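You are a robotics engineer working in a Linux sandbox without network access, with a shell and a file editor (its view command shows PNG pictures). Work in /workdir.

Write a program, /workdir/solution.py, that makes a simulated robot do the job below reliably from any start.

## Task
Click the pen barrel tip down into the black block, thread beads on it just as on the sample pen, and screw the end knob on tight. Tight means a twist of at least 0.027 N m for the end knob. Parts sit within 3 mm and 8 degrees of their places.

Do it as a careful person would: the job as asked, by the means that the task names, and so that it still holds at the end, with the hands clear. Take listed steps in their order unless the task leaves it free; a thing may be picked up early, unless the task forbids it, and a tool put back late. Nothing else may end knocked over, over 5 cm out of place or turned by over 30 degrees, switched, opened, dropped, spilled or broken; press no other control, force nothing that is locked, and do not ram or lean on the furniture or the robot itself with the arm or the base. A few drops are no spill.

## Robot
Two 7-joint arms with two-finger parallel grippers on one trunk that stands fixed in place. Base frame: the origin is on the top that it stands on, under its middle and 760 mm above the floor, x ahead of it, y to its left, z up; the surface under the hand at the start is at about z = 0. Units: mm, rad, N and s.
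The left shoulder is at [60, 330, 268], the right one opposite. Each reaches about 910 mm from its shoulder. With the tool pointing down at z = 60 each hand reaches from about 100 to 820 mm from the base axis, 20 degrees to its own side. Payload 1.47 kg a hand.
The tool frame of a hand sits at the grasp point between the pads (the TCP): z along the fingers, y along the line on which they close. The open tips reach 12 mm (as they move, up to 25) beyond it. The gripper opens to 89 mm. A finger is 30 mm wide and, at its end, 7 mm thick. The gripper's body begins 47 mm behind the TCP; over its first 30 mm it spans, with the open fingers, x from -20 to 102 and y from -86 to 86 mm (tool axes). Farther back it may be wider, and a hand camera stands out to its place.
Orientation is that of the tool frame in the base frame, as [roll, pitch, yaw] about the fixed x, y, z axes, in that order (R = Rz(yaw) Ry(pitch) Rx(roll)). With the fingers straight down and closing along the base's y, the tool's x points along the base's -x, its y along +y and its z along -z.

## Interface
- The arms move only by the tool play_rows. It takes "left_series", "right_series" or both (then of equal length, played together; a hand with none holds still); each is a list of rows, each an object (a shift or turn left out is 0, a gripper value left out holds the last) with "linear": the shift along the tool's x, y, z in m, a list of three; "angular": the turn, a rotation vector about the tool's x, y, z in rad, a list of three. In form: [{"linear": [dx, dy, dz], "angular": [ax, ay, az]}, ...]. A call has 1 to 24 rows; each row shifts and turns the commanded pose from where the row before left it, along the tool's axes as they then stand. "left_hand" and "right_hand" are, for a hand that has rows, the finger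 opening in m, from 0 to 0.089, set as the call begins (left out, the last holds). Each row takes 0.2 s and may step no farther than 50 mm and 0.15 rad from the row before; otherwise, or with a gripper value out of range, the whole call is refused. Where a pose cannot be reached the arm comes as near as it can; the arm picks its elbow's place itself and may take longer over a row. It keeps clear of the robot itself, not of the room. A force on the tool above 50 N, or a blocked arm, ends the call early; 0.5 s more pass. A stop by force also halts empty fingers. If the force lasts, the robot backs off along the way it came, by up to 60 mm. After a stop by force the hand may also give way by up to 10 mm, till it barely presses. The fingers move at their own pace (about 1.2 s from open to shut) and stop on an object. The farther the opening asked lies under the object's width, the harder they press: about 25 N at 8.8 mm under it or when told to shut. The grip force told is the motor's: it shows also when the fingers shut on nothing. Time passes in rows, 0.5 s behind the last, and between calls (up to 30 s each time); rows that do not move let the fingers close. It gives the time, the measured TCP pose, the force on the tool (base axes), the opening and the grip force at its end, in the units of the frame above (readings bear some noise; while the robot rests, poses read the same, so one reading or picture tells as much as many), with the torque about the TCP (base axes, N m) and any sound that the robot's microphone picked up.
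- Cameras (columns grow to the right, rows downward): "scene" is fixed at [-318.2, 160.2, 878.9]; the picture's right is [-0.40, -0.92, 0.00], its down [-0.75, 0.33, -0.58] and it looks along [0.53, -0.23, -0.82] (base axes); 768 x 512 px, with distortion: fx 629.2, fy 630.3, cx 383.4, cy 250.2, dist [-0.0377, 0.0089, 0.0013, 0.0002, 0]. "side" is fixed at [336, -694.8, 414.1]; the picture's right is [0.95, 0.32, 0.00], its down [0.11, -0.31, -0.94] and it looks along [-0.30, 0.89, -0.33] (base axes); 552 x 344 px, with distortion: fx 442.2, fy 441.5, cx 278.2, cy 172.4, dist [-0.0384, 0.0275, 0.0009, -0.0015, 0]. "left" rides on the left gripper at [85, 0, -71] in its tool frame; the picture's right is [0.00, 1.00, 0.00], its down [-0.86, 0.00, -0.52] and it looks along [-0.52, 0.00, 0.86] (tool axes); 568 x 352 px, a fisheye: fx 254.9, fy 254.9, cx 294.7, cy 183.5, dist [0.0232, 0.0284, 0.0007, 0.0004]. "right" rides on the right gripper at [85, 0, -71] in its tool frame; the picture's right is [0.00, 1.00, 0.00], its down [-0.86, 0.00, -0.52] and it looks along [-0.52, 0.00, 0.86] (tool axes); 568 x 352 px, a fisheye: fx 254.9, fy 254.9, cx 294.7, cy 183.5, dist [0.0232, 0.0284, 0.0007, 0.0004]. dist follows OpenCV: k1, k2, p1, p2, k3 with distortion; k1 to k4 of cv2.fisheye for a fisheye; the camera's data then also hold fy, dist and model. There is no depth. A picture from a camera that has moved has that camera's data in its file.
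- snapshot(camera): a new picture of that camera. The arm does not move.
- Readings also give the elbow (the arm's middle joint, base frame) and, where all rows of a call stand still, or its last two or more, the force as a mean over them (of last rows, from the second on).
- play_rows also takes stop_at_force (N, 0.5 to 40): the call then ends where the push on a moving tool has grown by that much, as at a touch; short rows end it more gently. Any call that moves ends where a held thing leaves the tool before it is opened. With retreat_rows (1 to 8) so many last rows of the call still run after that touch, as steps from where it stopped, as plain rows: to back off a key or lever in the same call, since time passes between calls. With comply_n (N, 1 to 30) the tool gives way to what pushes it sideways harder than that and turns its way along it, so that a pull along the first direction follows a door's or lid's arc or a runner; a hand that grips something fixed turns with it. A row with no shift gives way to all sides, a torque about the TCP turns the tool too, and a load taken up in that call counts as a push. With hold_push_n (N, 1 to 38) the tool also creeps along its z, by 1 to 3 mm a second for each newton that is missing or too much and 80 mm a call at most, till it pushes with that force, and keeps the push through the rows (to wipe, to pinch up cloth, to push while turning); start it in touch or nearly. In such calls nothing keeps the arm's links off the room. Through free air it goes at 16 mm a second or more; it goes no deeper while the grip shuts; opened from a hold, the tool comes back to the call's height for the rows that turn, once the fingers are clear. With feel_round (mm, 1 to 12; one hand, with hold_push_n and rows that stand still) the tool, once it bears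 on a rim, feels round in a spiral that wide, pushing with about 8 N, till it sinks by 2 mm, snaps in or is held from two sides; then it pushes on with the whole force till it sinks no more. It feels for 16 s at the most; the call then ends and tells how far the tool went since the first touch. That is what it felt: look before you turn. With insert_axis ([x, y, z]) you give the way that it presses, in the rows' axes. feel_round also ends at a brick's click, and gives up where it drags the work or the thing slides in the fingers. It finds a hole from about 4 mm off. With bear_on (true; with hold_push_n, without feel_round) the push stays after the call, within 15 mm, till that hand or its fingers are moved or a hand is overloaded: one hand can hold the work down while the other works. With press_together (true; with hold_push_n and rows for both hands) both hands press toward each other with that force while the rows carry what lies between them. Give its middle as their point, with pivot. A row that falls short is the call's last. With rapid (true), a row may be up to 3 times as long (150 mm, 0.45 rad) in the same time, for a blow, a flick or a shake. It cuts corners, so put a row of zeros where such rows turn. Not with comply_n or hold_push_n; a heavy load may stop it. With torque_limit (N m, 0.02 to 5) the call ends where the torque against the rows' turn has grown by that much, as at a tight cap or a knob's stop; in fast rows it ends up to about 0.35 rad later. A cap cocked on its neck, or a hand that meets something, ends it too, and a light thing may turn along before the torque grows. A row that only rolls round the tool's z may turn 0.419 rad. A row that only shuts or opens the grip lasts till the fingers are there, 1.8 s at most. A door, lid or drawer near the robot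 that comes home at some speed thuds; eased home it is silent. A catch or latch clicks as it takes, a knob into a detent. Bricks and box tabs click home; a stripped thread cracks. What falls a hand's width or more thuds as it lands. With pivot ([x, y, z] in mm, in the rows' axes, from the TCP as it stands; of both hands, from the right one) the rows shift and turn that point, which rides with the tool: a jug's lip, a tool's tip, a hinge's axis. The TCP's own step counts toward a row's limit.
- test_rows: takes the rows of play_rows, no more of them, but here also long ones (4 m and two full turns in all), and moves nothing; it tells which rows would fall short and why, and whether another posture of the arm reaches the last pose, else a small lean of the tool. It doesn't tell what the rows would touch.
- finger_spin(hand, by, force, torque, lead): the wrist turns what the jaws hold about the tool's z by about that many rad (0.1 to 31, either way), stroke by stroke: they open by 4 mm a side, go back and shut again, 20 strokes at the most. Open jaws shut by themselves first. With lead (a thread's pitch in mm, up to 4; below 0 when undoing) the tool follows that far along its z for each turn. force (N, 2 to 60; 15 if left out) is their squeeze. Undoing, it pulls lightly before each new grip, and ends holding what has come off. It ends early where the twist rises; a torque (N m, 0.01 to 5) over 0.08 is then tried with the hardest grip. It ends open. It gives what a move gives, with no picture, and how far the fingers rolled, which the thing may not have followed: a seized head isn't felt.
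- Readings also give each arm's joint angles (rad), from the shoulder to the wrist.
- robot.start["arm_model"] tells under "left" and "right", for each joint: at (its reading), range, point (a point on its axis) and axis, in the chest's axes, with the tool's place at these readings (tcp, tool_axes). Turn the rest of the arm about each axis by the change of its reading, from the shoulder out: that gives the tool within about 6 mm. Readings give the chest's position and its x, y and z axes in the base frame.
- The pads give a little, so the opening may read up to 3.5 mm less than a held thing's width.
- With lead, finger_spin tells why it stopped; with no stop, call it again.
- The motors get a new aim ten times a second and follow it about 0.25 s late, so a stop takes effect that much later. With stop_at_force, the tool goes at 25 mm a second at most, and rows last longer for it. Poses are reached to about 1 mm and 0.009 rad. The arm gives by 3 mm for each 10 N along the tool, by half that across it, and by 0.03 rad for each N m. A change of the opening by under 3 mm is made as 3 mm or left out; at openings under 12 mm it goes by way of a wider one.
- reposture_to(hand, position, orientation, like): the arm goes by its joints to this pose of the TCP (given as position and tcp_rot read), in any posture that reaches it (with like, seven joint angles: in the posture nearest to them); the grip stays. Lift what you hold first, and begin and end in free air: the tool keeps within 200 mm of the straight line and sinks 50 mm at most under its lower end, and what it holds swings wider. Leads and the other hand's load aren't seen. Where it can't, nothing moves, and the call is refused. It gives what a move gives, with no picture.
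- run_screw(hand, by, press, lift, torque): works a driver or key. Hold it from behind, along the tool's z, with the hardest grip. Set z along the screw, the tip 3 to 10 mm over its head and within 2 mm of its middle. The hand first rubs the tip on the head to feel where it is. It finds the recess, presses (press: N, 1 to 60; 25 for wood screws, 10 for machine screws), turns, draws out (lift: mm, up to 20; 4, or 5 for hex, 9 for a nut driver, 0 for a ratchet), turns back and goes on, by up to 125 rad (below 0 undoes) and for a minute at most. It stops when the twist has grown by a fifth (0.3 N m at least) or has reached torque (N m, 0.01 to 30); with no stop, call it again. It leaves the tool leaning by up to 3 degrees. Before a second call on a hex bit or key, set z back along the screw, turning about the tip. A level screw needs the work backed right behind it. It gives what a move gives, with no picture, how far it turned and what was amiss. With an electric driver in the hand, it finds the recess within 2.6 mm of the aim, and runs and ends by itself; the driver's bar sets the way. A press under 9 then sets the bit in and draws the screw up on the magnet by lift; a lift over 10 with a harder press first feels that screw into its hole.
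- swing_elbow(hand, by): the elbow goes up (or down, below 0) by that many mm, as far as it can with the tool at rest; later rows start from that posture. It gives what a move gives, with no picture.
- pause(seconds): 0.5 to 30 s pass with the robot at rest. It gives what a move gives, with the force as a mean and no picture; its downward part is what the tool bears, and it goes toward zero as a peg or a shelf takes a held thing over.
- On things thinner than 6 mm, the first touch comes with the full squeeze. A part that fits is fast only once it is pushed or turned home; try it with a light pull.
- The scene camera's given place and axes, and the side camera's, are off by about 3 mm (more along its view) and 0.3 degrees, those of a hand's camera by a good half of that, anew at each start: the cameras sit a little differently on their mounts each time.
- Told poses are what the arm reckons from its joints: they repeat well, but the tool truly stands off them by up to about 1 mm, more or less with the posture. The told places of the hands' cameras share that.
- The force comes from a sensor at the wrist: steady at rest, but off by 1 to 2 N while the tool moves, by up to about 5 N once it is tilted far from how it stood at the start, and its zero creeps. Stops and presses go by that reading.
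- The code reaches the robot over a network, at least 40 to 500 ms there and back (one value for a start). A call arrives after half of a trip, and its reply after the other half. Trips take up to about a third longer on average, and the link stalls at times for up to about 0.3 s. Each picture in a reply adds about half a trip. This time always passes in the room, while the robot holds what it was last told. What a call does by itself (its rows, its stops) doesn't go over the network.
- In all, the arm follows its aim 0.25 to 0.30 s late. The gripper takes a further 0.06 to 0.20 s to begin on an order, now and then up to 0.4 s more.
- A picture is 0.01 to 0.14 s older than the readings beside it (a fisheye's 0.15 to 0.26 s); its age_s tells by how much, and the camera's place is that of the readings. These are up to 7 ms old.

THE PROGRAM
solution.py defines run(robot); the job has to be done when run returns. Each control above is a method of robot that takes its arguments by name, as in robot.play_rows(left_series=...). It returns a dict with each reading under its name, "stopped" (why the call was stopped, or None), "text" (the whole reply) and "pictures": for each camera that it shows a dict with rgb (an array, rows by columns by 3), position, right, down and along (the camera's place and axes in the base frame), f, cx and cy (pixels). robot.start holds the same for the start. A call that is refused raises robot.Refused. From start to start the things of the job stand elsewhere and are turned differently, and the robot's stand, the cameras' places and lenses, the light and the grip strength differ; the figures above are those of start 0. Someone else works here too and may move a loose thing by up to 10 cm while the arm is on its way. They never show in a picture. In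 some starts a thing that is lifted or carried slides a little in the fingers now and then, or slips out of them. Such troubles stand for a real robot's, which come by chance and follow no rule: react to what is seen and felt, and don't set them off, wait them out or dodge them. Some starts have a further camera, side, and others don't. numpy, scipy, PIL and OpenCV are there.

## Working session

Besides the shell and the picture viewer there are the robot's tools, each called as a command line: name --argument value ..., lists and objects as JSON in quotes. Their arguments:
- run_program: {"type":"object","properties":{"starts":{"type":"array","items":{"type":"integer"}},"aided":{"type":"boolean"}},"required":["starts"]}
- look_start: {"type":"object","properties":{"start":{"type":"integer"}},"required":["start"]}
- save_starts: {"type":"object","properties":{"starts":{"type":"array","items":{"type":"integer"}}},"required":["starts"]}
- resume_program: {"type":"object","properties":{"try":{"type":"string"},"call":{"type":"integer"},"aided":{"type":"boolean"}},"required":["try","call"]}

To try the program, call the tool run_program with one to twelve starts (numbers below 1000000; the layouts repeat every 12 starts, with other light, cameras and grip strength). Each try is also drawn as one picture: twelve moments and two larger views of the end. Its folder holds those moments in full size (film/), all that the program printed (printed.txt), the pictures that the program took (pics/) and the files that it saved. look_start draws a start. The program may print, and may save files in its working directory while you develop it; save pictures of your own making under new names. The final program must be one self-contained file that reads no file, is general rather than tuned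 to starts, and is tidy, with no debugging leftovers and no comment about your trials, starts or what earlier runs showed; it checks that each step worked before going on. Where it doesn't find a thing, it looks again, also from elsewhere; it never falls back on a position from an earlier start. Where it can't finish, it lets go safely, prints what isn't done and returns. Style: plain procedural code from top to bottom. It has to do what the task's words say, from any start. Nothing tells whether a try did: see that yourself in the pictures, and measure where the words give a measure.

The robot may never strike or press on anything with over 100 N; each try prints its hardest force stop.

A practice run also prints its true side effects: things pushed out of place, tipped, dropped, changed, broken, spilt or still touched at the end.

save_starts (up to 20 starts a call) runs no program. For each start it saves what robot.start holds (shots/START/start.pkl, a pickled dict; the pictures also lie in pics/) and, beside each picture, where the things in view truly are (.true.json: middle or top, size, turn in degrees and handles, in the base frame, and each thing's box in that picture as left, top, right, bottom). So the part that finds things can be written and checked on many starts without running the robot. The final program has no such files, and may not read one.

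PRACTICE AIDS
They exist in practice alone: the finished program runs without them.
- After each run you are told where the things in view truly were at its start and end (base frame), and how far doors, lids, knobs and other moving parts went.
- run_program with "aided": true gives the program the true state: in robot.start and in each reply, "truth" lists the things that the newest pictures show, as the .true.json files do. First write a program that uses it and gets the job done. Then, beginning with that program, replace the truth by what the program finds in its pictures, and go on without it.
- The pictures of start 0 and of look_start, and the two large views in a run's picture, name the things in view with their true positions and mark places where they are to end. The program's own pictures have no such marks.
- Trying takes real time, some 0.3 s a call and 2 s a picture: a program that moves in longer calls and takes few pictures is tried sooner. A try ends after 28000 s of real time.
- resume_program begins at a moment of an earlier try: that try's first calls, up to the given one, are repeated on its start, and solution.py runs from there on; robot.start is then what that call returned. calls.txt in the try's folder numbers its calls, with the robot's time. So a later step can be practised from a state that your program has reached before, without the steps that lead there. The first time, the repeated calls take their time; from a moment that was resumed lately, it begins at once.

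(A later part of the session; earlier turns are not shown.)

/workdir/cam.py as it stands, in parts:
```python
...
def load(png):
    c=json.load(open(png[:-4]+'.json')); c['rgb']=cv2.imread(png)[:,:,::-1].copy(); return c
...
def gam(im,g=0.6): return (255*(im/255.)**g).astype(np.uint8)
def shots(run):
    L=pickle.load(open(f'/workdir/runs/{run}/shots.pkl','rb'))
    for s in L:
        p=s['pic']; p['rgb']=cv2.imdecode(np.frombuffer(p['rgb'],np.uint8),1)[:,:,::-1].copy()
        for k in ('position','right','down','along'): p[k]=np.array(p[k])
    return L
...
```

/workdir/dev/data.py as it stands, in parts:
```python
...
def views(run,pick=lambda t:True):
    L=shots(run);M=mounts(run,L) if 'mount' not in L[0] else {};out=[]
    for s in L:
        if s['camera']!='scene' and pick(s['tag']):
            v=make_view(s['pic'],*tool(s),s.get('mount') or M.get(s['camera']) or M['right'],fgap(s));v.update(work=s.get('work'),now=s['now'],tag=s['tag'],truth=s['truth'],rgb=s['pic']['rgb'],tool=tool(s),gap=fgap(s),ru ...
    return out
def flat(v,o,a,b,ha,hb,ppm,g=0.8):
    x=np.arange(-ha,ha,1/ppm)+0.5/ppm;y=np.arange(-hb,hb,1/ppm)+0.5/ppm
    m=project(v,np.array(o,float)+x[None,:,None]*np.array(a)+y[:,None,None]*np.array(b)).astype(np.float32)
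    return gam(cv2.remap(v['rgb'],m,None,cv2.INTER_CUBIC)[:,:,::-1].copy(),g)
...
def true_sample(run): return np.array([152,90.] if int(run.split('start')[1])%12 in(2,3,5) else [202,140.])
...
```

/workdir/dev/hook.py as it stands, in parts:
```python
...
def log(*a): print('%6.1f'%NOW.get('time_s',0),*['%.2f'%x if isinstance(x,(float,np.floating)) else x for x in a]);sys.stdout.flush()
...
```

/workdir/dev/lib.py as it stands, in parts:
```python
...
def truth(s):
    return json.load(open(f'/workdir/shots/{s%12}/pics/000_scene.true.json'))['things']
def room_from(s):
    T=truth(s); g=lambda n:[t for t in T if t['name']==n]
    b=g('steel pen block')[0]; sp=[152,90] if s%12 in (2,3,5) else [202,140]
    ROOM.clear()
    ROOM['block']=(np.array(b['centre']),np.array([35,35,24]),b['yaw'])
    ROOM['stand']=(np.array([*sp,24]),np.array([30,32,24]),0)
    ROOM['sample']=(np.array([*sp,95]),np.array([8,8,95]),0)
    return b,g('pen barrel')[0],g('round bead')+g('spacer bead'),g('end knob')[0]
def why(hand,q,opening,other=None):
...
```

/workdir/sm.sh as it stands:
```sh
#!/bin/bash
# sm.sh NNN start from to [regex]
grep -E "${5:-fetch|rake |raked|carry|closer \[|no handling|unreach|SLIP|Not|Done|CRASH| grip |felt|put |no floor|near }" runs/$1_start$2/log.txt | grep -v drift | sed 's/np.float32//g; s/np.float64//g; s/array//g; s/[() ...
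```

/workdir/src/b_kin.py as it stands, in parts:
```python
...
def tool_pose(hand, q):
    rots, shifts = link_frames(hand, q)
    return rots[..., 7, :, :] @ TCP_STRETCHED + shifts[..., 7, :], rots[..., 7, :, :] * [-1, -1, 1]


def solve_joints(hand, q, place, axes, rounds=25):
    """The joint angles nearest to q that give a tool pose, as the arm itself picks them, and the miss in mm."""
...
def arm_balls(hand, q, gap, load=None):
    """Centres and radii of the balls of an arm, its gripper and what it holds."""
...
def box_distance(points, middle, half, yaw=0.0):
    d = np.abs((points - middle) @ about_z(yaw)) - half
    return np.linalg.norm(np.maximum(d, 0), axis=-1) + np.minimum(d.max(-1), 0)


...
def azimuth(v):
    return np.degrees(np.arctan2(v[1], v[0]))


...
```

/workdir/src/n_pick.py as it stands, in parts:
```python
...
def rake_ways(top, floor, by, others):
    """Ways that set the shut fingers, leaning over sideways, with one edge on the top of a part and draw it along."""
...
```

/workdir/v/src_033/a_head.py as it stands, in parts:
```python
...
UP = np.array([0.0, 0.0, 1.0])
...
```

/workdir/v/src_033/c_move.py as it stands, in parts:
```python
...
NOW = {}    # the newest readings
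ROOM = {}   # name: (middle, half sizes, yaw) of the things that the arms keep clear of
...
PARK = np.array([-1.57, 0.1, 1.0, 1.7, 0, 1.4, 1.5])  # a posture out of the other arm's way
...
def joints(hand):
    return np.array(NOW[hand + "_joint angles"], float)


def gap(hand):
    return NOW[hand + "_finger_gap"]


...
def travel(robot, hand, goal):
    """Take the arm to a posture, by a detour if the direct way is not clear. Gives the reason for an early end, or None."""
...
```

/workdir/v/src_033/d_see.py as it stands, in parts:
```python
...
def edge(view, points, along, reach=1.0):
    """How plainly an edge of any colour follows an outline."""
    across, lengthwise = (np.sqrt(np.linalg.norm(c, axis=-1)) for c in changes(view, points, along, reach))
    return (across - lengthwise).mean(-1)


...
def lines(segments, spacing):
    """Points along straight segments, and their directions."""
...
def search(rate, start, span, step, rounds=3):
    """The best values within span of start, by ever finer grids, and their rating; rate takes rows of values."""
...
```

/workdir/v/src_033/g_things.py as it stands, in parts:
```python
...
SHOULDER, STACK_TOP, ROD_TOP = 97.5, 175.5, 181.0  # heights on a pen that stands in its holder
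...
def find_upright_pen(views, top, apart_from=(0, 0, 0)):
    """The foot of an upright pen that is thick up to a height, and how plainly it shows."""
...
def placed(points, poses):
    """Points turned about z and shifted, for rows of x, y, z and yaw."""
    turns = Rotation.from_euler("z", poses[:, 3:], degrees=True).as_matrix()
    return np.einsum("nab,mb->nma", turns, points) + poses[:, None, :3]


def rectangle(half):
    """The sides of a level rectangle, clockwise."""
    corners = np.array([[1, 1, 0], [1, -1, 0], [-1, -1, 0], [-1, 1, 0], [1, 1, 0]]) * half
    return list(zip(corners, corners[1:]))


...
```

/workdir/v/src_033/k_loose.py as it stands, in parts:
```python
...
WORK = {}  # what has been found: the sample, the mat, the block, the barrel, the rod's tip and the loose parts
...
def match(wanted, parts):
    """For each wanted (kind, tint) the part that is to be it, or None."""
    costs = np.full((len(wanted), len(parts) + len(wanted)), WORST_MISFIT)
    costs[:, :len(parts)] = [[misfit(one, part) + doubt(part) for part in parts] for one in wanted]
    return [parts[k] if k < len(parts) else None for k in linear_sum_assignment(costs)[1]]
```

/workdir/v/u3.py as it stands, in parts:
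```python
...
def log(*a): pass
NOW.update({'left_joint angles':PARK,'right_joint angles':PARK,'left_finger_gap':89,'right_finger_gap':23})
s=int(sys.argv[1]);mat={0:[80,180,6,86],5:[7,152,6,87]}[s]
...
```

```bash
cd /workdir && W=190 ./sm.sh 035 200 0 9000 'SLIP|fetch|rake |raked|carry|closer \[|no handling|unreach|Not|Done|CRASH|felt|put |no floor| grip ' | tail -n +8 | head -70
```

```text
 363.6 fetch spacer [ 25.1 157.6 6. ] 2.9 [0. 0. 1.] attempt 0
 386.8 grip 12.4 floor 0.2 now 0.3 [-0.1 -0.1 1.1]
 412.3 fetch round [ 74.0 184.3 6. ] 2.8 [0. 0. 1.] attempt 0
 429.6 grip 16.0 floor 0.2 now 0.2 [-0.3 -0.1 0.9]
 434.2 SLIP on purpose [ 71.6 186.1 301.7] 0.0
 451.3 felt 1.0 of 11.0
 560.8 closer [ 77.5 158.9 6. ] [ 77.5 158.6 13.7 ] 1.9 [-0.5  0.8 0. ] 0.2 1.6 'TRUE round [77.0 158.0 13.0] off [0.5 0.6 0.7] tilt 90'
 560.8 fetch round [ 77.5 158.6 6. ] 1.9 [-0.5  0.8 0. ] attempt 0
 560.8 carry out right -20 -13 put lean 28 [ 77.5 158.6 6. ] [-0.5 0.8 0. ]
 583.5 grip 16.4 floor -0.0 now -0.0 [-0.2 -0.1 0.7]
 590.0 put [ 15.9 131.4 19.1]
 714.8 closer [ 13.7 139. 6. ] [ 14.5  139.0 13.7 ] 2.1 [0.8 0.5  0. ] 0.2 1.9 'TRUE round [14.0 139.0 13.0] off [0.5 0.1 0.7] tilt 90'
 714.8 fetch round [ 14.5 139.0 6. ] 2.1 [0.8 0.5  0. ] attempt 1
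 714.8 carry out right -35 -14 put lean 28 [ 14.5 139.0 6. ] [0.8 0.5 0. ]
 740.4 grip 15.5 floor 0.0 now 0.0 [-0.7 0.2 0.2]
 749.4 put [ 43.1 132.6 19.6]
 825.9 closer [ 32.0 133.5 6. ] [ 32.6  134.0 11.5 ] 2.4 [0. 0. 1.] 0.3 2.2 'TRUE round [34.0 134.0 12.0] off [-1.4 0.1 -0.5] tilt 0'
 825.9 fetch round [ 32.6 134.0 6. ] 2.4 [0. 0. 1.] attempt 2
 842.1 grip 15.5 floor 0.2 now 0.3 [-0.1 0.4 1.1]
 862.2 fetch spacer [ 77. 142.5 6. ] 1.2 [0. 0. 1.] attempt 0
 877.3 grip 12.8 floor 0.3 now 0.4 [-0.6 0.2 1.4]
 897.6 fetch round [ 26.1 221.0 6. ] 1.8 [0. 0. 1.] attempt 0
 897.6 carry out right 12 12 put lean 12 [ 26.1 221.0 6. ] [0. 0. 1.]
 906.8 unreachable right hand would fall short: row 7 row 7: the arm would meet the robot's body; short by 20.0 mm and 0.0 rad; no clear posture reaches the last pose f
 927.4 grip 14.7 floor 0.0 now 0.2 [-0.2 0.2 1.4]
 932.0 put [ 67.2 189.0 6.6]
 997.1 closer [ 68.5 189.0 6. ] [ 67.9 189.2 11.5 ] 1.6 [0. 0. 1.] 0.5 0.9 'TRUE round [68.0 189.0 12.0] off [-0.1 0.2 -0.5] tilt 0'
 997.1 fetch round [ 67.9 189.2 6. ] 1.6 [0. 0. 1.] attempt 1
1018.5 grip 16.0 floor 0.4 now 0.6 [-0.1 0.2 0.9]
1041.7 fetch spacer [-5.4 93.6 6. ] 2.4 [0. 0. 1.] attempt 0
1061.4 grip 12.8 floor 0.2 now 0.3 [-0.4 0.3 0.8]
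1081.7 fetch round [-12.1 177.2 6. ] 2.3 [0. 0. 1.] attempt 0
1097.1 grip 14.7 floor 0.1 now 0.2 [-0.2 0.4 0.7]
1117.4 fetch spacer [37.6 96.6 6. ] 3.1 [0. 0. 1.] attempt 0
1134.1 grip 12.0 floor 0.2 now 0.1 [-0.2 0.3 0.6]
1154.6 fetch round [ 80.2 100.0 6. ] 2.6 [0. 0. 1.] attempt 0
1172.2 grip 16.0 floor 0.1 now 0.3 [-0.1 0.3 1.2]
1178.9 SLIP on purpose [153.1 -14.3 281.3] 0.9
1191.9 felt 1.9 of 11.0
1321.1 closer [122.9 179.8 0. ] [121.7 180.2 5.5 ] 1.9 [0. 0. 1.] 0.5 2.5 'TRUE round [123.0 180.0 7.0] off [-1.2 0.3 -1.5] tilt 53'
1321.1 fetch round [121.7 180.2 0. ] 1.9 [0. 0. 1.] attempt 0
1339.0 grip 15.1 floor 0.3 now 0.3 [0. 0.3 0.8]
1572.6 closer [124.1 179.6 0. ] [123.2 179.7 5.5 ] 2.0 [0. 0. 1.] 0.5 2.8 'TRUE round [124.0 180.0 7.0] off [-0.7 -0.2 -1.5] tilt 53'
1572.6 fetch round [123.2 179.7 0. ] 2.0 [0. 0. 1.] attempt 0
1590.5 grip 14.7 floor 0.2 now 0.2 [-0.2 0.1 0.4]
1819.0 closer [125.5 179.2 0. ] [124.9 179.7 5.5 ] 1.9 [0. 0. 1.] 0.5 2.3 'TRUE round [125.0 180.0 7.0] off [-0.1 -0.2 -1.5] tilt 53'
1819.0 fetch round [124.9 179.7 0. ] 1.9 [0. 0. 1.] attempt 0
1835.2 grip 14.7 floor 0.2 now 0.2 [-0.1 0.4 0.8]
2056.9 closer [126.0 179.2 0. ] [125.1 179.4 5.5 ] 2.0 [0. 0. 1.] 0.4 2.4 'TRUE round [126.0 179.0 7.0] off [-0.9 0.4 -1.5] tilt 53'
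2056.9 fetch round [125.1 179.4 0. ] 2.0 [0. 0. 1.] attempt 0
2072.9 grip 14.7 floor 0.3 now 0.3 [-0.1 0.8 1.3]
Not done: threading the beads screwing the knob on tight. Reason: the next part round does not go onto the rod.
```

```bash
cd /workdir && cat > v/w1.py <<'E'
exec(open('/workdir/dev/data.py').read())
V=views('035_start192')
v=V[95];print(v['tag'],v['work'],v['tool'][0])
a=gam(v['rgb'][:,:,::-1].copy(),0.7)
v2=V[94];b=gam(v2['rgb'][:,:,::-1].copy(),0.7)
c=flat(V[92],[145,64,0],[0,-1,0],[-1,0,0],71,44,4,0.7)
d=flat(V[93],[145,64,0],[0,-1,0],[-1,0,0],71,44,4,0.7)
cv2.imwrite('v/w1.png',np.vstack([np.hstack([a,b]),np.hstack([c,d])]))
print([ (t['name'],t['centre'],t.get('yaw'),t.get('size')) for t in V[92]['truth'] if 'bead' not in t['name'] or 'board' in t['name']])
E
python3 v/w1.py; sed -n 705,710p runs/035_start192/calls.txt
```

```text
grip_part {'tip': array([165.5 ,   3.35, 180.8 ]), 'mat': array([ 80.  , 180.  ,   6.  ,  85.62]), 'block': (array([164.5,   2.5,  48. ]), np.float64(-15.0))} [138.1  70.1  50.3]
[('steel pen block', [164.0, 2.0, 24.0], -104.0, [70.0, 70.0, 48.0]), ('pen barrel', [164.0, 3.0, 95.0], 135.0, [11.0, 13.0, 171.0]), ('end knob', [82.0, 201.0, 13.0], -94.0, [13.0, 13.0, 13.0]), ('bead board', [81.0, 180.0, 3.0], -94.0, [170.0, 130.0, 6.0]), ('sample pen', [202.0, 140.0, 100.0], -90.0, [15.0, 15.0, 179.0]), ('sample stand', [203.0, 140.0, 24.0], -90.0, [80.0, 60.0, 48.0]), ('flamingo pencil pouch flap', [340.0, 72.0, 13.0], None, None)]
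705 1070.7 s play_rows
706 1071.5 s play_rows
707 1072.6 s play_rows
708 1073.4 s play_rows
709 1075.2 s play_rows
710 1076.0 s play_rows
```

View /workdir/v/w1.png

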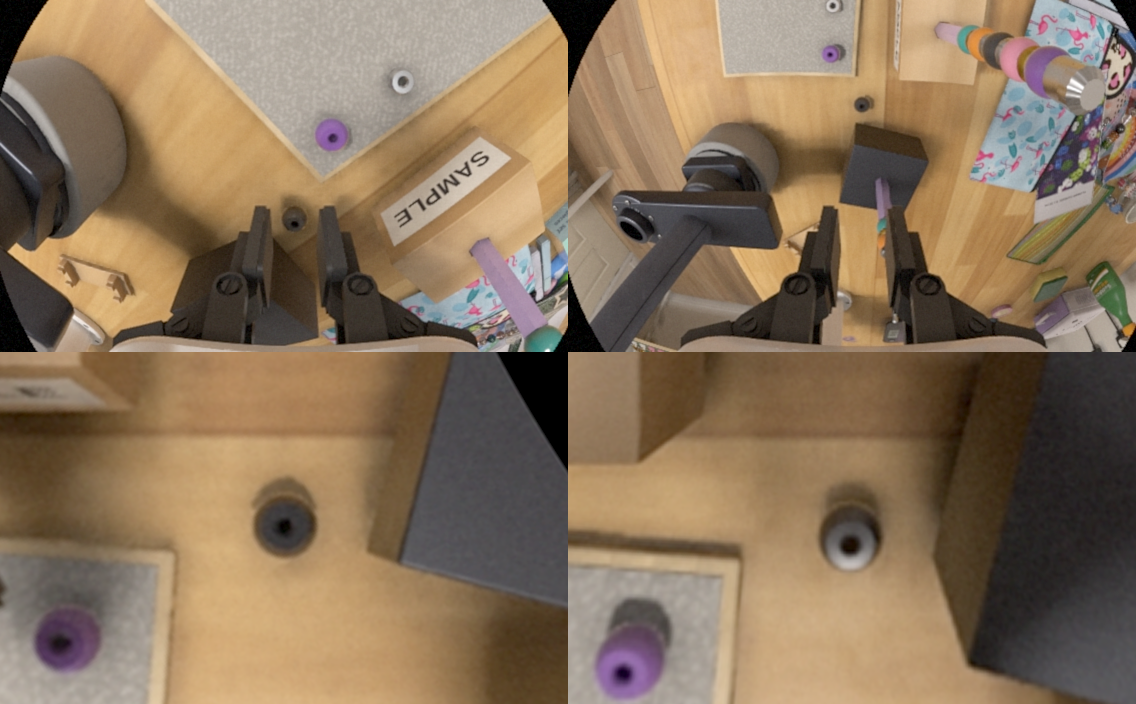

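```bash
cd /workdir && cat > v/w2.py <<'E'
exec(open('/workdir/dev/data.py').read())
for s in range(12):
    T=truth(s);print(s,[(t['name'][7:],t['centre'],t.get('yaw'),t.get('size')) for t in T if 'sample' in t['name']])
ims=[]
for s in (192,194,195,197):
    V=views('035_start%d'%s,lambda t:t in('overview','survey','side_views'))
    sp=true_sample('035_start%d'%s)
    row=[]
    for v in V[:3]+V[5:6]:
        o=np.array([*sp,48]);im=flat(v,o,[0,-1,0],[-1,0,0],70,50,2,0.7)
        cv2.rectangle(im,(140-80,100-60),(140+80,100+60),(0,255,0),1);row.append(im)
    ims.append(np.hstack(row))
cv2.imwrite('v/w2.png',np.vstack(ims))
E
python3 v/w2.py
```

```text
0 []
1 [('pen', [202.0, 140.0, 100.0], -90.0, [15.0, 15.0, 179.0])]
2 []
3 [('pen', [152.0, 90.0, 100.0], -90.0, [15.0, 15.0, 179.0])]
4 [('pen', [202.0, 140.0, 100.0], -90.0, [15.0, 15.0, 179.0])]
5 [('pen', [152.0, 90.0, 100.0], -90.0, [15.0, 15.0, 179.0])]
6 [('pen', [202.0, 140.0, 100.0], -90.0, [15.0, 15.0, 179.0])]
7 []
8 [('pen', [202.0, 140.0, 100.0], -90.0, [15.0, 15.0, 179.0])]
9 [('pen', [202.0, 140.0, 100.0], -90.0, [15.0, 15.0, 179.0])]
10 []
11 []
```

View /workdir/v/w2.png

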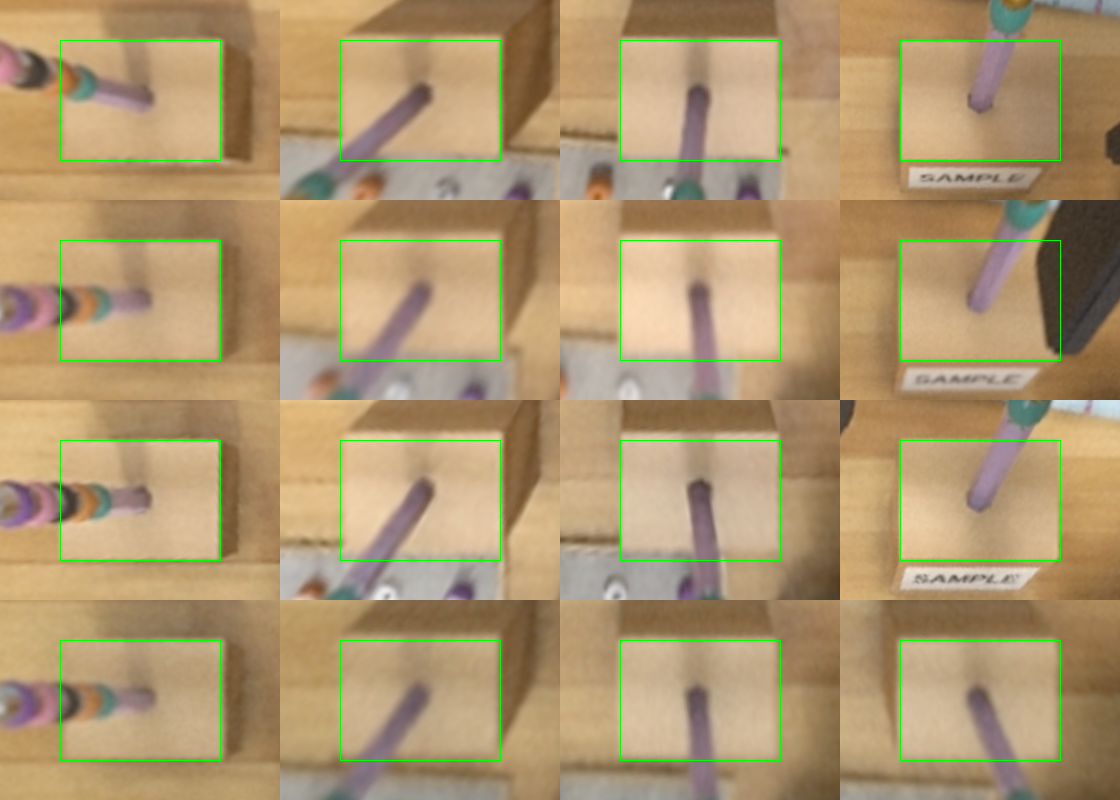

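```bash
cd /workdir && cat > v/w3.py <<'E'
exec(open('/workdir/dev/data.py').read())
for s in range(192,204):
    L=shots('035_start%d'%s);S=set()
    for x in L:
        for t in x['truth']:
            if 'sample' in t['name']: S.add((t['name'],tuple(t['centre']),t.get('yaw'),tuple(t.get('size') or ())))
    print(s,sorted(S))
E
python3 v/w3.py
```

```text
192 [('sample pen', (202.0, 140.0, 100.0), -90.0, (15.0, 15.0, 179.0)), ('sample stand', (203.0, 140.0, 24.0), -90.0, (80.0, 60.0, 48.0))]
193 [('sample pen', (202.0, 140.0, 100.0), -90.0, (15.0, 15.0, 179.0)), ('sample stand', (203.0, 140.0, 24.0), -90.0, (80.0, 60.0, 48.0))]
194 [('sample pen', (152.0, 90.0, 100.0), -90.0, (15.0, 15.0, 179.0)), ('sample stand', (153.0, 90.0, 24.0), -90.0, (80.0, 60.0, 48.0))]
195 [('sample pen', (152.0, 90.0, 100.0), -90.0, (15.0, 15.0, 179.0)), ('sample stand', (153.0, 90.0, 24.0), -90.0, (80.0, 60.0, 48.0))]
196 [('sample pen', (202.0, 140.0, 100.0), -90.0, (15.0, 15.0, 179.0)), ('sample stand', (203.0, 140.0, 24.0), -90.0, (80.0, 60.0, 48.0))]
197 [('sample pen', (152.0, 90.0, 100.0), -90.0, (15.0, 15.0, 179.0)), ('sample stand', (153.0, 90.0, 24.0), -90.0, (80.0, 60.0, 48.0))]
198 [('sample pen', (201.0, 141.0, 99.0), -90.0, (15.0, 15.0, 179.0)), ('sample pen', (202.0, 140.0, 100.0), -90.0, (15.0, 15.0, 179.0)), ('sample stand', (203.0, 140.0, 24.0), -90.0, (80.0, 60.0, 48.0))]
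199 [('sample pen', (202.0, 140.0, 100.0), -90.0, (15.0, 15.0, 179.0)), ('sample stand', (203.0, 140.0, 24.0), -90.0, (80.0, 60.0, 48.0))]
200 [('sample pen', (202.0, 140.0, 100.0), -90.0, (15.0, 15.0, 179.0)), ('sample stand', (203.0, 140.0, 24.0), -90.0, (80.0, 60.0, 48.0))]
201 [('sample pen', (202.0, 140.0, 100.0), -90.0, (15.0, 15.0, 179.0)), ('sample stand', (203.0, 140.0, 24.0), -90.0, (80.0, 60.0, 48.0))]
202 [('sample pen', (202.0, 140.0, 100.0), -90.0, (15.0, 15.0, 179.0)), ('sample stand', (203.0, 140.0, 24.0), -90.0, (80.0, 60.0, 48.0))]
203 [('sample pen', (202.0, 140.0, 100.0), -90.0, (15.0, 15.0, 179.0)), ('sample stand', (203.0, 140.0, 24.0), -90.0, (80.0, 60.0, 48.0))]
```

```bash
cd /workdir && cat > v/w3.py <<'E'
exec(open('/workdir/dev/data.py').read())
import glob
for d in sorted(glob.glob('runs/03[345]_start*')):
    r=d[5:]
    try: L=pickle.load(open(d+'/shots.pkl','rb'))
    except Exception: continue
    last=None
    for i,x in enumerate(L):
        for t in x['truth']:
            if t['name']=='sample pen':
                if last and last[0]!=t['centre']: print(r,i,x['tag'],x['now']['time_s'],'from',last,t['centre'],t['tilt'])
                last=(t['centre'],i,x['now']['time_s'])
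E
python3 v/w3.py
```

```text
035_start198 116 survey 1351.9 from ([202.0, 140.0, 100.0], 115, 1308.0) [201.0, 141.0, 99.0] 2
```

```bash
cd /workdir && awk '$1+0>=1290 && $1+0<=1360' runs/035_start198/log.txt | grep -v 'want\|extra' | cut -c1-200; tail -20 runs/035_start198/printed.txt | cut -c1-300; ls runs/035_start198
```

```text
1294.6 go right score 28 az -40
1296.0 shot 113 survey
1300.0 go right score 29 az -40
1301.4 shot 114 survey
1306.6 go right score 29 az 50
1308.0 drift 0.05 room 49 for 50 view_from [ 2.07  0.01 -0.59  2.2   0.09  1.03  0.56]
1308.0 shot 115 survey
1310.6 drift 0.07 room 54 for 54 view_from [ 2.15 -0.13 -0.64  1.96  0.    1.38  0.64]
1310.6 closer [ 30.  246.9   6. ] ((array([ 30.  , 246.9 ,   8.75]), np.float32(2.733965), array([0., 0., 1.])), np.float32(0.6096781), np.float64(1.9539587497711182), 'TRUE space [29.0, 247.0, 9.0] o
1310.6 fetch spacer [ 30.  246.9   6. ] (np.float32(2.733965), array([0., 0., 1.])) attempt 2
1310.6 rake right [ 30.  246.9   6. ] [ -8.28 -30.91   0.  ]
1330.4 go right score 14 az 45
1330.4 tight 13.80 5
1332.1 drift 0.07 room 37 for 38 come_near [ 1.85  0.32 -0.4   2.16  1.25  0.62 -0.33]
1342.9 raked [ 0.6   0.3  -0.02] [ 0.1 -1.7  2.7] None
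1350.5 go right score 29 az -0
1351.9 shot 116 survey
1356.0 go right score 29 az 0
1357.2 shot 117 survey
1359.8 detour right 2.67 24 3
calls.txt
film
film.png
log.txt
pics
printed.txt
shots.pkl
solution.py
```

```bash
cd /workdir && cat > v/w4.py <<'E'
exec(open('/workdir/dev/lib.py').read())
room_from(198)
q=np.array([1.85,0.32,-0.4,2.16,1.25,0.62,-0.33])
p,a=tool_pose('right',q);print(p,a)
top=np.array([30,246.9,11.5]);by=np.array([-8.28,-30.91,0])
WORK['mat']=np.array([0,0,6,0.]);
for w in rake_ways(top,6,by,[]):
    if abs(azimuth(w[0][1][:,0])-45)<1:
        print([x[0] for x in w])
        qq,m=solve_joints('right',q,*w[0]);
        for k in range(3):
            for f in np.linspace(0,1,5):
                qq,m=solve_joints('right',qq,w[k][0]*(1-f)+f*w[k+1][0],w[0][1]);print(k,f,why('right',qq,0,(PARK,89)))
E
python3 v/w4.py; awk '$2+0>=1308 && $2+0<=1352' runs/035_start198/calls.txt
```

```text
[ 58.77 220.72 102.53] [[ 0.71  0.57 -0.42]
 [ 0.71 -0.57  0.42]
 [ 0.   -0.59 -0.81]]
[array([-25.91, 302.81, 283.82]), array([  9.45, 267.45,  58.82]), array([ 23.59, 253.31,  33.82]), array([ 15.31, 222.4 ,  33.82])]
0 0.0 {'trunk': (-22, 4, 18), 'other': (-27, 7, 12)}
0 0.25 {'trunk': (-13, 4, 18), 'other': (-58, 7, 12)}
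0 0.5 {'trunk': (-10, 3, 12), 'other': (-37, 7, 12)}
0 0.75 {'trunk': (-16, 3, 12), 'other': (-26, 7, 12)}
0 1.0 {'trunk': (-36, 7, 12), 'other': (-15, 7, 12)}
1 0.0 {'trunk': (-36, 7, 12), 'other': (-15, 7, 12)}
1 0.25 {'trunk': (-36, 7, 12), 'other': (-10, 7, 12)}
1 0.5 {'trunk': (-41, 7, 12), 'other': (-8, 7, 12)}
1 0.75 {'trunk': (-47, 7, 12), 'other': (-10, 5, 24)}
1 1.0 {'trunk': (-53, 7, 12), 'other': (-14, 5, 24)}
2 0.0 {'trunk': (-53, 7, 12), 'other': (-14, 5, 24)}
2 0.25 {'trunk': (-60, 7, 12), 'other': (-10, 5, 24)}
2 0.5 {'trunk': (-65, 7, 12), 'other': (-5, 5, 24)}
2 0.75 {'trunk': (-65, 7, 12), 'other': (-3, 7, 12)}
2 1.0 {'trunk': (-60, 7, 12), 'other': (-2, 7, 12)}
[array([ 85.91, 190.99, 283.82]), array([ 50.55, 226.35,  58.82]), array([ 36.41, 240.49,  33.82]), array([ 28.13, 209.58,  33.82])]
0 0.0 {}
0 0.25 {}
0 0.5 {}
0 0.75 {}
0 1.0 {'trunk': (17, 7, 34)}
1 0.0 {'trunk': (17, 7, 34)}
1 0.25 {'trunk': (14, 7, 34), 'sample': (29, 6, 30)}
1 0.5 {'trunk': (11, 7, 34), 'sample': (29, 6, 30)}
1 0.75 {'trunk': (9, 7, 34)}
1 1.0 {'trunk': (7, 7, 34)}
2 0.0 {'trunk': (7, 7, 34)}
2 0.25 {'trunk': (15, 7, 34)}
2 0.5 {'trunk': (23, 7, 34)}
2 0.75 {}
2 1.0 {}
875 1308.0 s play_rows
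876 1309.1 s pause
877 1309.2 s snapshot
878 1310.6 s play_rows
879 1328.6 s play_rows
880 1330.4 s reposture_to
881 1330.5 s test_rows
882 1332.1 s play_rows
883 1334.6 s play_rows
884 1336.3 s play_rows
885 1337.1 s play_rows
886 1339.1 s play_rows
887 1342.9 s play_rows
888 1343.7 s play_rows
889 1345.5 s play_rows
890 1346.7 s play_rows
891 1348.1 s reposture_to
892 1349.3 s reposture_to
893 1350.5 s reposture_to
894 1351.9 s play_rows
```

```bash
cd /workdir && cat >> v/w4.py <<'E'
        for a,b in ((w[3][0],w[3][0]+w[1][0]-w[2][0]),(w[3][0]+w[1][0]-w[2][0],w[0][0])):
            for f in np.linspace(0,1,8):
                qq,m=solve_joints('right',qq,a*(1-f)+f*b,w[0][1]);print('back',round(f,2),why('right',qq,0,(PARK,89)))
        print(qq)
L=pickle.load(open('runs/035_start198/shots.pkl','rb'))
for i in (115,116): print(L[i]['now']['right_joint angles'],L[i]['now']['right_position'],L[i]['now']['left_joint angles'])
E
python3 v/w4.py | tail -20
```

```text
2 1.0 {}
back 0.0 {}
back 0.14 {}
back 0.29 {}
back 0.43 {}
back 0.57 {}
back 0.71 {}
back 0.86 {}
back 1.0 {}
back 0.0 {}
back 0.14 {}
back 0.29 {}
back 0.43 {}
back 0.57 {}
back 0.71 {}
back 0.86 {}
back 1.0 {}
[ 1.93 -0.1  -0.56  2.14  0.65  0.83  0.19]
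[2.07, 0.01, -0.592, 2.203, 0.086, 1.035, 0.562] [84.9, 95.8, 165.1] [-1.501, 0.089, 0.923, 1.702, 0.01, 1.398, 1.491]
[0.84, 0.476, 1.093, 1.906, -0.693, 1.189, 2.234] [-7.6, 176.4, 157.0] [-1.501, 0.089, 0.923, 1.702, 0.01, 1.398, 1.491]
```

```bash
cd /workdir && cat > v/w5.py <<'E'
exec(open('/workdir/dev/lib.py').read())
room_from(198)
L=pickle.load(open('runs/035_start198/shots.pkl','rb'))
NOW.update(L[115]['now']);print(NOW['right_finger_gap'])
ROOM['pen']=(np.array([*L[115]['work']['tip'][:2],90]),np.array([8,8,90]),0);print(ROOM)
def sample_room(q,g):
    pts,rad=arm_balls('right',q,g);d=box_distance(pts,*ROOM['sample'])-rad
    i=np.unravel_index(d.argmin(),d.shape);return round(d.min(),1),i,pts[i]
def reposture(robot,hand,goal):
    q=np.linspace(joints(hand),goal,30);print('leg',goal,sample_room(q,gap(hand)));NOW['right_joint angles']=goal
# after shot 115: up
q=np.array(L[115]['now']['right_joint angles']);p,a=tool_pose('right',q)
for f in np.linspace(0,1,6):
    q,_=solve_joints('right',q,p+f*(290-p[2])*UP,a);print(sample_room(q[None],23))
NOW['right_joint angles']=q;NOW['right_finger_gap']=0
travel(None,'right',np.array([1.93,-0.1,-0.56,2.14,0.65,0.83,0.19]))
q=np.array(L[116]['now']['right_joint angles']);p,a=tool_pose('right',q)
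for f in np.linspace(0,1,6):
    q,_=solve_joints('right',q,p+f*(290-p[2])*UP,a);print(sample_room(q[None],23))
NOW['right_finger_gap']=23
travel(None,'right',q)
E
python3 v/w5.py
```

```text
22.9
{'block': (array([108.,  11.,  24.]), array([35, 35, 24]), -89.0), 'stand': (array([202, 140,  24]), array([30, 32, 24]), 0), 'sample': (array([202, 140,  95]), array([ 8,  8, 95]), 0), 'pen': (array([109.3 ,  10.65,  90.  ]), array([ 8,  8, 90]), 0)}
(np.float64(43.7), (np.int64(0), np.int64(44)), array([150.93, 173.41, 231.  ]))
(np.float64(61.8), (np.int64(0), np.int64(44)), array([150.92, 173.41, 255.99]))
(np.float64(82.8), (np.int64(0), np.int64(44)), array([150.92, 173.41, 280.98]))
(np.float64(99.6), (np.int64(0), np.int64(56)), array([102.15,  92.22, 218.66]))
(np.float64(109.1), (np.int64(0), np.int64(56)), array([102.15,  92.22, 243.65]))
(np.float64(122.8), (np.int64(0), np.int64(56)), array([102.15,  92.22, 268.64]))
leg [ 1.93 -0.1  -0.56  2.14  0.65  0.83  0.19] (np.float64(106.3), (np.int64(29), np.int64(47)), array([130.76, 144.61, 286.44]))
(np.float64(125.9), (np.int64(0), np.int64(44)), array([ 65.18, 176.12, 254.84]))
(np.float64(139.4), (np.int64(0), np.int64(44)), array([ 65.19, 176.12, 281.28]))
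(np.float64(155.7), (np.int64(0), np.int64(44)), array([ 65.19, 176.12, 307.71]))
(np.float64(174.3), (np.int64(0), np.int64(44)), array([ 65.19, 176.12, 334.14]))
(np.float64(190.9), (np.int64(0), np.int64(56)), array([  7.43, 161.62, 246.36]))
(np.float64(200.1), (np.int64(0), np.int64(56)), array([  7.42, 161.62, 272.79]))
leg [ 1.42  0.1  -0.08  1.66  0.25  1.35  0.65] (np.float64(100.8), (np.int64(0), np.int64(47)), array([134.71, 140.67, 282.39]))
leg [ 1.05  0.22  0.55  1.5  -0.15  1.54  1.23] (np.float64(124.6), (np.int64(1), np.int64(56)), array([134.95, 181.58, 299.82]))
leg [ 0.78  0.34  1.2   1.67 -0.53  1.47  2.08] (np.float64(142.5), (np.int64(2), np.int64(56)), array([103.05, 169.2 , 303.55]))
```

```bash
cd /workdir && grep -n "sample " runs/035_start192/log.txt | head -2; W=170 ./sm.sh 035 192 1420 3000 'fetch|near |grip |thread |no handling|rake '| head -40; awk '$1+0>=1700 && $1+0<=1900' runs/035_start192/log.txt | grep 'want\|extra' | sed 's/np.float32//g; s/  */ /g' | cut -c1-170 | head -24
```

```text
12:  30.8 sample r76,-30,4 s76,19,69 r78,44,63 s80,5,16 r68,7,18 s79,7,17 r79,46,14 s76,21,69 r72,44,-31 k82,3,10
1583.1 fetch round [144.5 63.8 0. ] 2.0 [0. 0. 1.] attempt 7
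1594.4 near round [0.3 0. 0. ] [1.2 1.0 1.0] [66. 8. 20.] misfit 0.3 TRUE round [145.0 64.0 6.0] off [-0.1 -0.1 -0.5] tilt 0
1853.9 fetch round [145.0 63.6 0. ] 2.2 [0. 0. 1.] attempt 9
1866.0 near round [-0.0 0.5 0. ] [1.5 1.2 1.0] [66. 8. 20.] misfit 0.1 TRUE round [145.0 64.0 6.0] off [-0. 0.2 -0.5] tilt 0
1963.8 fetch round [144.7 63.6 0. ] 2.1 [0. 0. 1.] attempt 10
1970.9 near round [-0.1 0.4 0. ] [1.3 1.0 1.0] [66. 7. 17.] misfit 0.1 TRUE round [145.0 64.0 6.0] off [-0.4 0. -0.5] tilt 0
2249.6 fetch round [ 38.0 204.5 6. ] 2.9 [0. 0. 1.] attempt 13
2258.0 near round [ 0.1 -0.2 0. ] [1.9 1.5 1.4] [80. 47. 11.] misfit 2.0 TRUE round [39.0 205.0 12.0] off [-0.8 -0.6 -0.5] tilt 0
2264.2 grip 16.0 floor 0.2 now 0.3 [ 0.9 -0.1 0.4]
2278.8 thread round depth 30.2 of 30 16.0
2282.7 fetch spacer [120.4 155.5 6. ] 1.7 [0. 0. 1.] attempt 0
2290.1 near spacer [0.9 0.4 0. ] [3.1 3.4 2.2] [92. 0. 0.] misfit 1.1 TRUE space [121.0 156.0 9.0] off [ 0.3 -0. -0.2] tilt 0
2296.4 grip 12.8 floor 0.4 now 0.5 [ 0.7 -0.1 0.5]
2412.3 fetch spacer [120.8 157.2 6. ] 1.6 [0. 0. 1.] attempt 0
2420.2 near spacer [ 0.5 -0.0 0. ] [3.0 3.5 2.2] [93. 1. 1.] misfit 1.1 TRUE space [121.0 157.0 9.0] off [ 0.4 0.2 -0.2] tilt 0
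2427.4 grip 12.0 floor 0.0 now 0.1 [ 1. -0.1 0.4]
2440.1 thread spacer depth 30.0 of 30 12.0
2464.4 fetch round [278.5 5.7 0. ] 1.3 [ 0.5  -0.8 0. ] attempt 0
2480.8 near round [0.0 0.3 0. ] [1.7 1.6 1.7 ] [82. 70. 25.] misfit 1.3 TRUE round [145.0 64.0 6.0] off [133.6 -57.9 1.7] tilt 0
2907.0 fetch round [283.5 10. 0. ] 1.1 [1. 0. 0.] attempt 4
2920.1 near round [2.9 4.0 0. ] [0.5 0.5 1.1] [82. 65. 1.] misfit 3.8 TRUE round [145.0 64.0 6.0] off [141.4 -50. -0.5] tilt 0
1714.0 want round [181.45 106.95 7.67] axis [0.8 0. 0.6] misfit 1.03 ratings [1.45 1.48 1.42] [87. 6. 19.] TRUE round [145.0, 64.0, 6.0] off [36.4 43. 1.7] tilt 0
1714.0 want spacer [121.52 154.72 8.75] axis [0. 0. 1.] misfit 0.82 ratings [1.18 2.13 1.26] [88. 2. 5.] TRUE space [121.0, 156.0, 9.0] off [ 0.5 -1.3 -0.2] tilt 0
1714.0 want round [ 39.07 204.57 11.5 ] axis [0. 0. 1.] misfit 1.52 ratings [2.24 2.85 1.96] [87. 42. 6.] TRUE round [39.0, 204.0, 12.0] off [ 0.1 0.6 -0.5] tilt 0
1714.0 want spacer [ 42.35 246.5 8.75] axis [0. 0. 1.] misfit 1.01 ratings [1.6 2.87 1.36] [84. 9. 55.] TRUE space [42.0, 246.0, 9.0] off [ 0.3 0.5 -0.2] tilt 0
1714.0 want round [118.22 114.15 11.5 ] axis [0. 0. 1.] misfit 1.62 ratings [2.81 2.87 2.36] [ 79. 59. -57.] TRUE round [118.0, 114.0, 12.0] off [ 0.2 0.1 -0.5] tilt 0
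1714.0 want knob [ 82.13 201.61 12.5 ] axis [0. 0. 1.] misfit 0.25 ratings [0.89 1.03 1.32] [83. 4. 9.] TRUE end k [82.0, 201.0, 13.0] off [ 0.1 0.6 -0.5] tilt 0
1714.0 extra [145.54 62.85 0. ] 2.66 closed 2.25 [67. 7. 13.] least misfit 0.29
1714.0 extra [281.33 4.91 0. ] 1.48 closed 0.63 [83. 64. 15.] least misfit 2.27
1714.0 extra [281.97 -25.81 0. ] 1.19 closed 0.25 [87. -1. -7.] least misfit 1.64
1714.0 extra [281.75 -9.14 0. ] 1.10 closed 0.64 [82. -1. -7.] least misfit 1.49
1714.0 extra [ 32.34 257.43 6. ] 0.69 closed -0.14 [87. 2. 11.] least misfit 1.96
1820.4 want round [145.49 64.19 5.5 ] axis [0. 0. 1.] misfit 0.43 ratings [2.6 2.03 2.05] [69. 6. 10.] TRUE round [145.0, 64.0, 6.0] off [ 0.5 0.2 -0.5] tilt 0
1820.4 want spacer [122.1 156.18 8.75] axis [0. 0. 1.] misfit 0.88 ratings [1.62 2.36 1.64] [89. 2. 4.] TRUE space [121.0, 156.0, 9.0] off [ 1.1 0.2 -0.2] tilt 0
1820.4 want round [ 39.04 205.57 11.5 ] axis [0. 0. 1.] misfit 1.49 ratings [2.14 2.64 1.76] [87. 37. 6.] TRUE round [39.0, 204.0, 12.0] off [ 0. 1.6 -0.5] tilt 0
1820.4 want spacer [ 42.75 246.51 8.75] axis [0. 0. 1.] misfit 0.68 ratings [1.92 2.96 1.68] [82. 12. 62.] TRUE space [42.0, 246.0, 9.0] off [ 0.7 0.5 -0.2] tilt 0
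1820.4 want round [118.17 114.04 11.5 ] axis [0. 0. 1.] misfit 1.49 ratings [3.18 2.58 2.32] [ 79. 59. -56.] TRUE round [118.0, 114.0, 12.0] off [ 0.2 0. -0.5] tilt 0
1820.4 want knob [ 83.05 202.5 12.5 ] axis [0. 0. 1.] misfit 0.22 ratings [1.3 1.77 1.87] [85. 2. 7.] TRUE end k [82.0, 201.0, 13.0] off [ 1. 1.5 -0.5] tilt 0
1820.4 extra [280.19 5.79 0. ] 1.78 closed 0.58 [82. 73. 15.] least misfit 2.38
1820.4 extra [279.81 -15.87 0. ] 1.46 closed 0.22 [ 83. -15. -10.] least misfit 1.66
1820.4 extra [281.72 -25.24 0. ] 1.28 closed 0.23 [85. 2. -7.] least misfit 1.19
1820.4 extra [ 28.84 111.02 6. ] 0.65 closed 0.08 [87. 2. 10.] least misfit 1.75
1820.4 extra [ 91.43 197.3 6. ] 0.62 closed -0.28 [77. 3. 12.] least misfit 1.83
```

```bash
cd /workdir && cat > v/w6.py <<'E'
exec(open('/workdir/dev/data.py').read())
STAND_HALF=np.array([30.,40,24])
def fit_stand(views, foot):
    points, along = lines(rectangle(STAND_HALF), 8)
    def rate(poses):
        outline, turned = placed(points, poses), placed(along, poses * [0, 0, 0, 1])
        return np.mean([edge(view, outline, turned, 1.5) for view in views], 0)
    return search(rate, [*foot[:2], 48, 0], [2, 2, 0, 90], [2, 2, 1, 5]),search(rate, [*foot[:2], 48, 90], [2, 2, 0, 70], [2, 2, 1, 5])
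for d in sorted(glob.glob('runs/03[45]_start*')):
    r=d[5:]
    V=views(r,lambda t:t=='overview')[:3]
    f,_=find_upright_pen(V,STACK_TOP)
    a,b=fit_stand(V,f);print(r,len(V),f,a[0],round(a[1],2),'rival',b[0][3],round(b[1],2))
E
python3 v/w6.py
cat > v/w7.py <<'E'
import glob,re,numpy as np
rows=[]
for d in sorted(glob.glob('runs/03[345]_start*')):
    W=None;L=open(d+'/log.txt').read().split('\n');blk=[]
    for l in L+['']:
        if re.match(r' *[\d.]+ sample ',l): W=[(w[0],np.array(eval(w[1:]),float)) for w in l.split()[2:]]
        if '  want' in l: blk.append(l);continue
        if blk and W:
            for w,x in zip(W[-len(blk):],blk):
                m=re.search(r'ratings \[.*?\] \[(.*?)\] TRUE.*off \[(.*?)\]',x)
                if not m: continue
                t=np.array(m[1].split(),float);off=np.array(m[2].split(),float)
                if np.abs(off).max()>4: continue
                o=np.linalg.norm(t-w[1]);n=min(np.linalg.norm(t-c) for k,c in W if k==w[0])
                rows.append((o-n,o,d,x.split()[0],w,t))
        blk=[]
rows.sort(key=lambda r:-r[0]);print(len(rows))
for r in rows[:14]: print(r)
E
python3 v/w7.py
```

```text
034_start180 3 [201.5 140.5   0. ] [204.   140.    48.    -0.62] 2.32 rival 12.5 0.85
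034_start181 3 [201.5 140.5   0. ] [203.25 140.75  48.     0.62] 2.62 rival 11.25 1.02
034_start182 3 [152.  90.   0.] [153.25  90.25  48.     0.62] 2.57 rival 11.25 0.76
034_start183 3 [152.   88.5   0. ] [153.5  89.5  48.    0. ] 2.47 rival 11.25 0.85
034_start184 3 [201.5 140.5   0. ] [205.   139.75  48.    -0.62] 2.24 rival 13.75 0.85
034_start185 3 [152.  90.   0.] [153.5   90.25  48.     0.  ] 2.61 rival 15.0 0.76
034_start186 3 [200.5 140.5   0. ] [204.5  140.25  48.    -0.62] 2.27 rival 168.75 0.93
034_start187 3 [203. 140.   0.] [204.5 141.5  48.    0. ] 2.34 rival 11.25 0.79
034_start188 3 [201.5 140.    0. ] [203.75 140.5   48.    -0.62] 2.28 rival 11.25 0.73
034_start189 3 [201. 140.   0.] [203.5 139.   48.    0. ] 2.37 rival 13.125 0.97
034_start190 3 [200.5 141.    0. ] [204.   139.75  48.    -0.62] 1.63 rival 11.25 0.72
034_start191 3 [201.5 140.5   0. ] [203.75 141.5   48.     0.  ] 2.45 rival 168.75 0.74
035_start192 3 [201.5 140.5   0. ] [203.25 140.25  48.     0.  ] 2.54 rival 70.625 0.35
035_start193 3 [202.  139.5   0. ] [203.5 140.   48.    0. ] 2.73 rival 11.25 0.94
035_start194 3 [151.  90.   0.] [153.5   90.25  48.     0.62] 2.21 rival 11.25 0.72
035_start195 3 [152.5  88.5   0. ] [154.    89.5   48.     0.62] 2.35 rival 11.25 0.75
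035_start196 3 [201.5 141.    0. ] [205.   139.    48.     1.25] 1.91 rival 11.25 0.86
035_start197 3 [151.  91.   0.] [153.25  90.75  48.    -0.62] 2.18 rival 11.25 0.75
035_start198 3 [200.5 142.5   0. ] [204.   139.75  48.     0.  ] 2.0 rival 168.75 0.82
035_start199 3 [201.  139.5   0. ] [203.75 139.75  48.     0.  ] 2.07 rival 11.25 0.78
035_start200 3 [202.5 142.    0. ] [204.5  140.75  48.     0.  ] 1.97 rival 11.25 0.88
035_start201 3 [200.5 140.5   0. ] [204.  139.5  48.    0. ] 2.33 rival 13.125 0.87
035_start202 3 [201.5 141.    0. ] [205.   139.5   48.     0.62] 1.86 rival 11.25 0.83
035_start203 3 [201.5 140.    0. ] [203.75 140.    48.     0.  ] 1.97 rival 11.25 0.85
1432
(np.float64(52.23133661964334), np.float64(58.63446085707619), 'runs/035_start193', '2752.1', ('s', array([80., 25., 74.])), array([90.,  2., 21.]))
(np.float64(26.66594864710333), np.float64(44.15880433163923), 'runs/035_start199', '57.3', ('s', array([77., 24., 71.])), array([91.,  1., 36.]))
(np.float64(24.110000697220023), np.float64(44.96665431183423), 'runs/035_start193', '2527.8', ('s', array([80., 25., 74.])), array([91., -1., 39.]))
(np.float64(19.572337778973694), np.float64(41.182520563948), 'runs/035_start201', '350.8', ('s', array([78., 17., 69.])), array([90.,  1., 33.]))
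(np.float64(18.232390019637613), np.float64(41.44876355212541), 'runs/035_start203', '906.5', ('r', array([ 78., -34.,   7.])), array([91.,  1., 25.]))
(np.float64(17.943878028343278), np.float64(41.6293165929973), 'runs/035_start203', '1766.1', ('r', array([81., 48., 19.])), array([89., 10.,  4.]))
(np.float64(17.33800271198497), np.float64(38.17066936798463), 'runs/035_start196', '280.2', ('s', array([77., 18., 68.])), array([89.,  1., 36.]))
(np.float64(16.92779163626403), np.float64(40.718546143004666), 'runs/035_start203', '672.5', ('r', array([81., 48., 19.])), array([89., 11.,  4.]))
(np.float64(16.6023471002021), np.float64(40.22437072223753), 'runs/035_start203', '797.9', ('s', array([79., 21., 70.])), array([88., -3., 39.]))
(np.float64(16.495277573924568), np.float64(40.07492981902776), 'runs/035_start203', '579.6', ('s', array([79., 25., 70.])), array([88., -0., 40.]))
(np.float64(15.791126485948055), np.float64(38.704004960727254), 'runs/033_start161', '515.8', ('r', array([81., 46., 12.])), array([90., 10.,  1.]))
(np.float64(15.633417157917489), np.float64(34.55430508634199), 'runs/035_start192', '2249.6', ('r', array([68.,  7., 18.])), array([88., 32.,  5.]))
(np.float64(15.49239606804117), np.float64(37.986839826445156), 'runs/035_start203', '1962.5', ('r', array([ 78., -34.,   7.])), array([91.,  1., 14.]))
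(np.float64(15.052062472587583), np.float64(42.43819034784589), 'runs/035_start192', '2883.7', ('s', array([76., 21., 69.])), array([91., -5., 39.]))
```

```bash
cd /workdir && cat > v/w7.py <<'E'
import glob,re,numpy as np
rows=[]
for d in sorted(glob.glob('runs/03[2345]_start*')):
    W=None;L=open(d+'/log.txt').read().split('\n')
    for l in L:
        if re.match(r' *[\d.]+ sample ',l): W=[(w[0],np.array(eval(w[1:]),float)) for w in l.split()[2:]]
        m=re.search(r'near (round|spacer|knob) \[.*?\] \[(.*?)\] \[(.*?)\] misfit ([\d.]+) TRUE (\w+).*off \[(.*?)\] tilt (\d+)',l)
        if not m: continue
        r=np.array(m[2].split(),float);t=np.array(m[3].split(),float);k=['round','spacer','knob'].index(m[1])
        o=20*(float(m[4])-1.5*(r.max()-r[k])-2*max(1.4-r[k],0));n=min(np.linalg.norm(t-c) for kk,c in W if kk==m[1][0])
        rows.append((round(o-n),round(o),d[5:],l.split()[0],m[1],t,m[5],m[6],m[7],r))
rows.sort(key=lambda r:-r[0]);print(len(rows))
for r in rows[:12]: print(*r)
rows.sort(key=lambda r:-r[1]);print()
for r in rows[:8]: print(*r)
E
python3 v/w7.py
```

```text
342
59 65 034_start181 264.4 spacer [76. -0.  9.] round -41.1   1.5  -3.2 0 [0.41 0.43 0.39]
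55 72 033_start161 209.6 round [86.  0.  7.] end 40.1  0.1 -1.5 0 [0.21 0.2  0.21]
53 65 034_start189 170.6 spacer [94.  2. 10.] space -0.1 -0.4 -0.2 0 [2.79 3.5  1.89]
51 81 035_start203 920.9 round [81. 16. 71.] space -1.8 -0.2  2.5 0 [0.65 2.39 0.85]
50 59 035_start196 530.8 spacer [78.  2. 12.] space -29.3  53.8  -0.2 0 [0.35 0.39 0.43]
48 62 033_start162 1283.4 spacer [90. -3. 13.] space -0.9 -0.2 -0.2 0 [2.66 3.33 1.94]
45 55 034_start187 167.6 spacer [93. -0. 20.] space -0.5  2.5 -0.2 0 [2.91 3.72 1.93]
43 56 034_start185 207.4 spacer [92.  1. 23.] space -0.5  0.5 -0.2 0 [2.62 3.6  2.28]
38 42 035_start192 2258.0 round [80. 47. 11.] round -0.8 -0.6 -0.5 0 [1.93 1.51 1.41]
38 54 035_start197 272.4 spacer [90. -4. 21.] space  0.1  0.4 -0.2 0 [2.6  3.29 1.81]
35 63 035_start203 483.5 round [83. 28. -0.] round -170.9  -92.3   -3.5 176 [0.92 1.08 0.99]
33 50 033_start161 179.0 spacer [91. -1. 24.] space -0.7  0.9 -0.2 0 [2.92 3.67 1.99]

51 81 035_start203 920.9 round [81. 16. 71.] space -1.8 -0.2  2.5 0 [0.65 2.39 0.85]
55 72 033_start161 209.6 round [86.  0.  7.] end 40.1  0.1 -1.5 0 [0.21 0.2  0.21]
59 65 034_start181 264.4 spacer [76. -0.  9.] round -41.1   1.5  -3.2 0 [0.41 0.43 0.39]
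53 65 034_start189 170.6 spacer [94.  2. 10.] space -0.1 -0.4 -0.2 0 [2.79 3.5  1.89]
35 63 035_start203 483.5 round [83. 28. -0.] round -170.9  -92.3   -3.5 176 [0.92 1.08 0.99]
18 63 035_start203 808.4 round [87.  1. 59.] space 3.6 2.8 2.5 0 [3.01 3.75 2.25]
48 62 033_start162 1283.4 spacer [90. -3. 13.] space -0.9 -0.2 -0.2 0 [2.66 3.33 1.94]
18 62 035_start203 1976.4 round [88.  1. 57.] space 3.7 2.7 2.5 0 [3.1  3.85 2.3 ]
```

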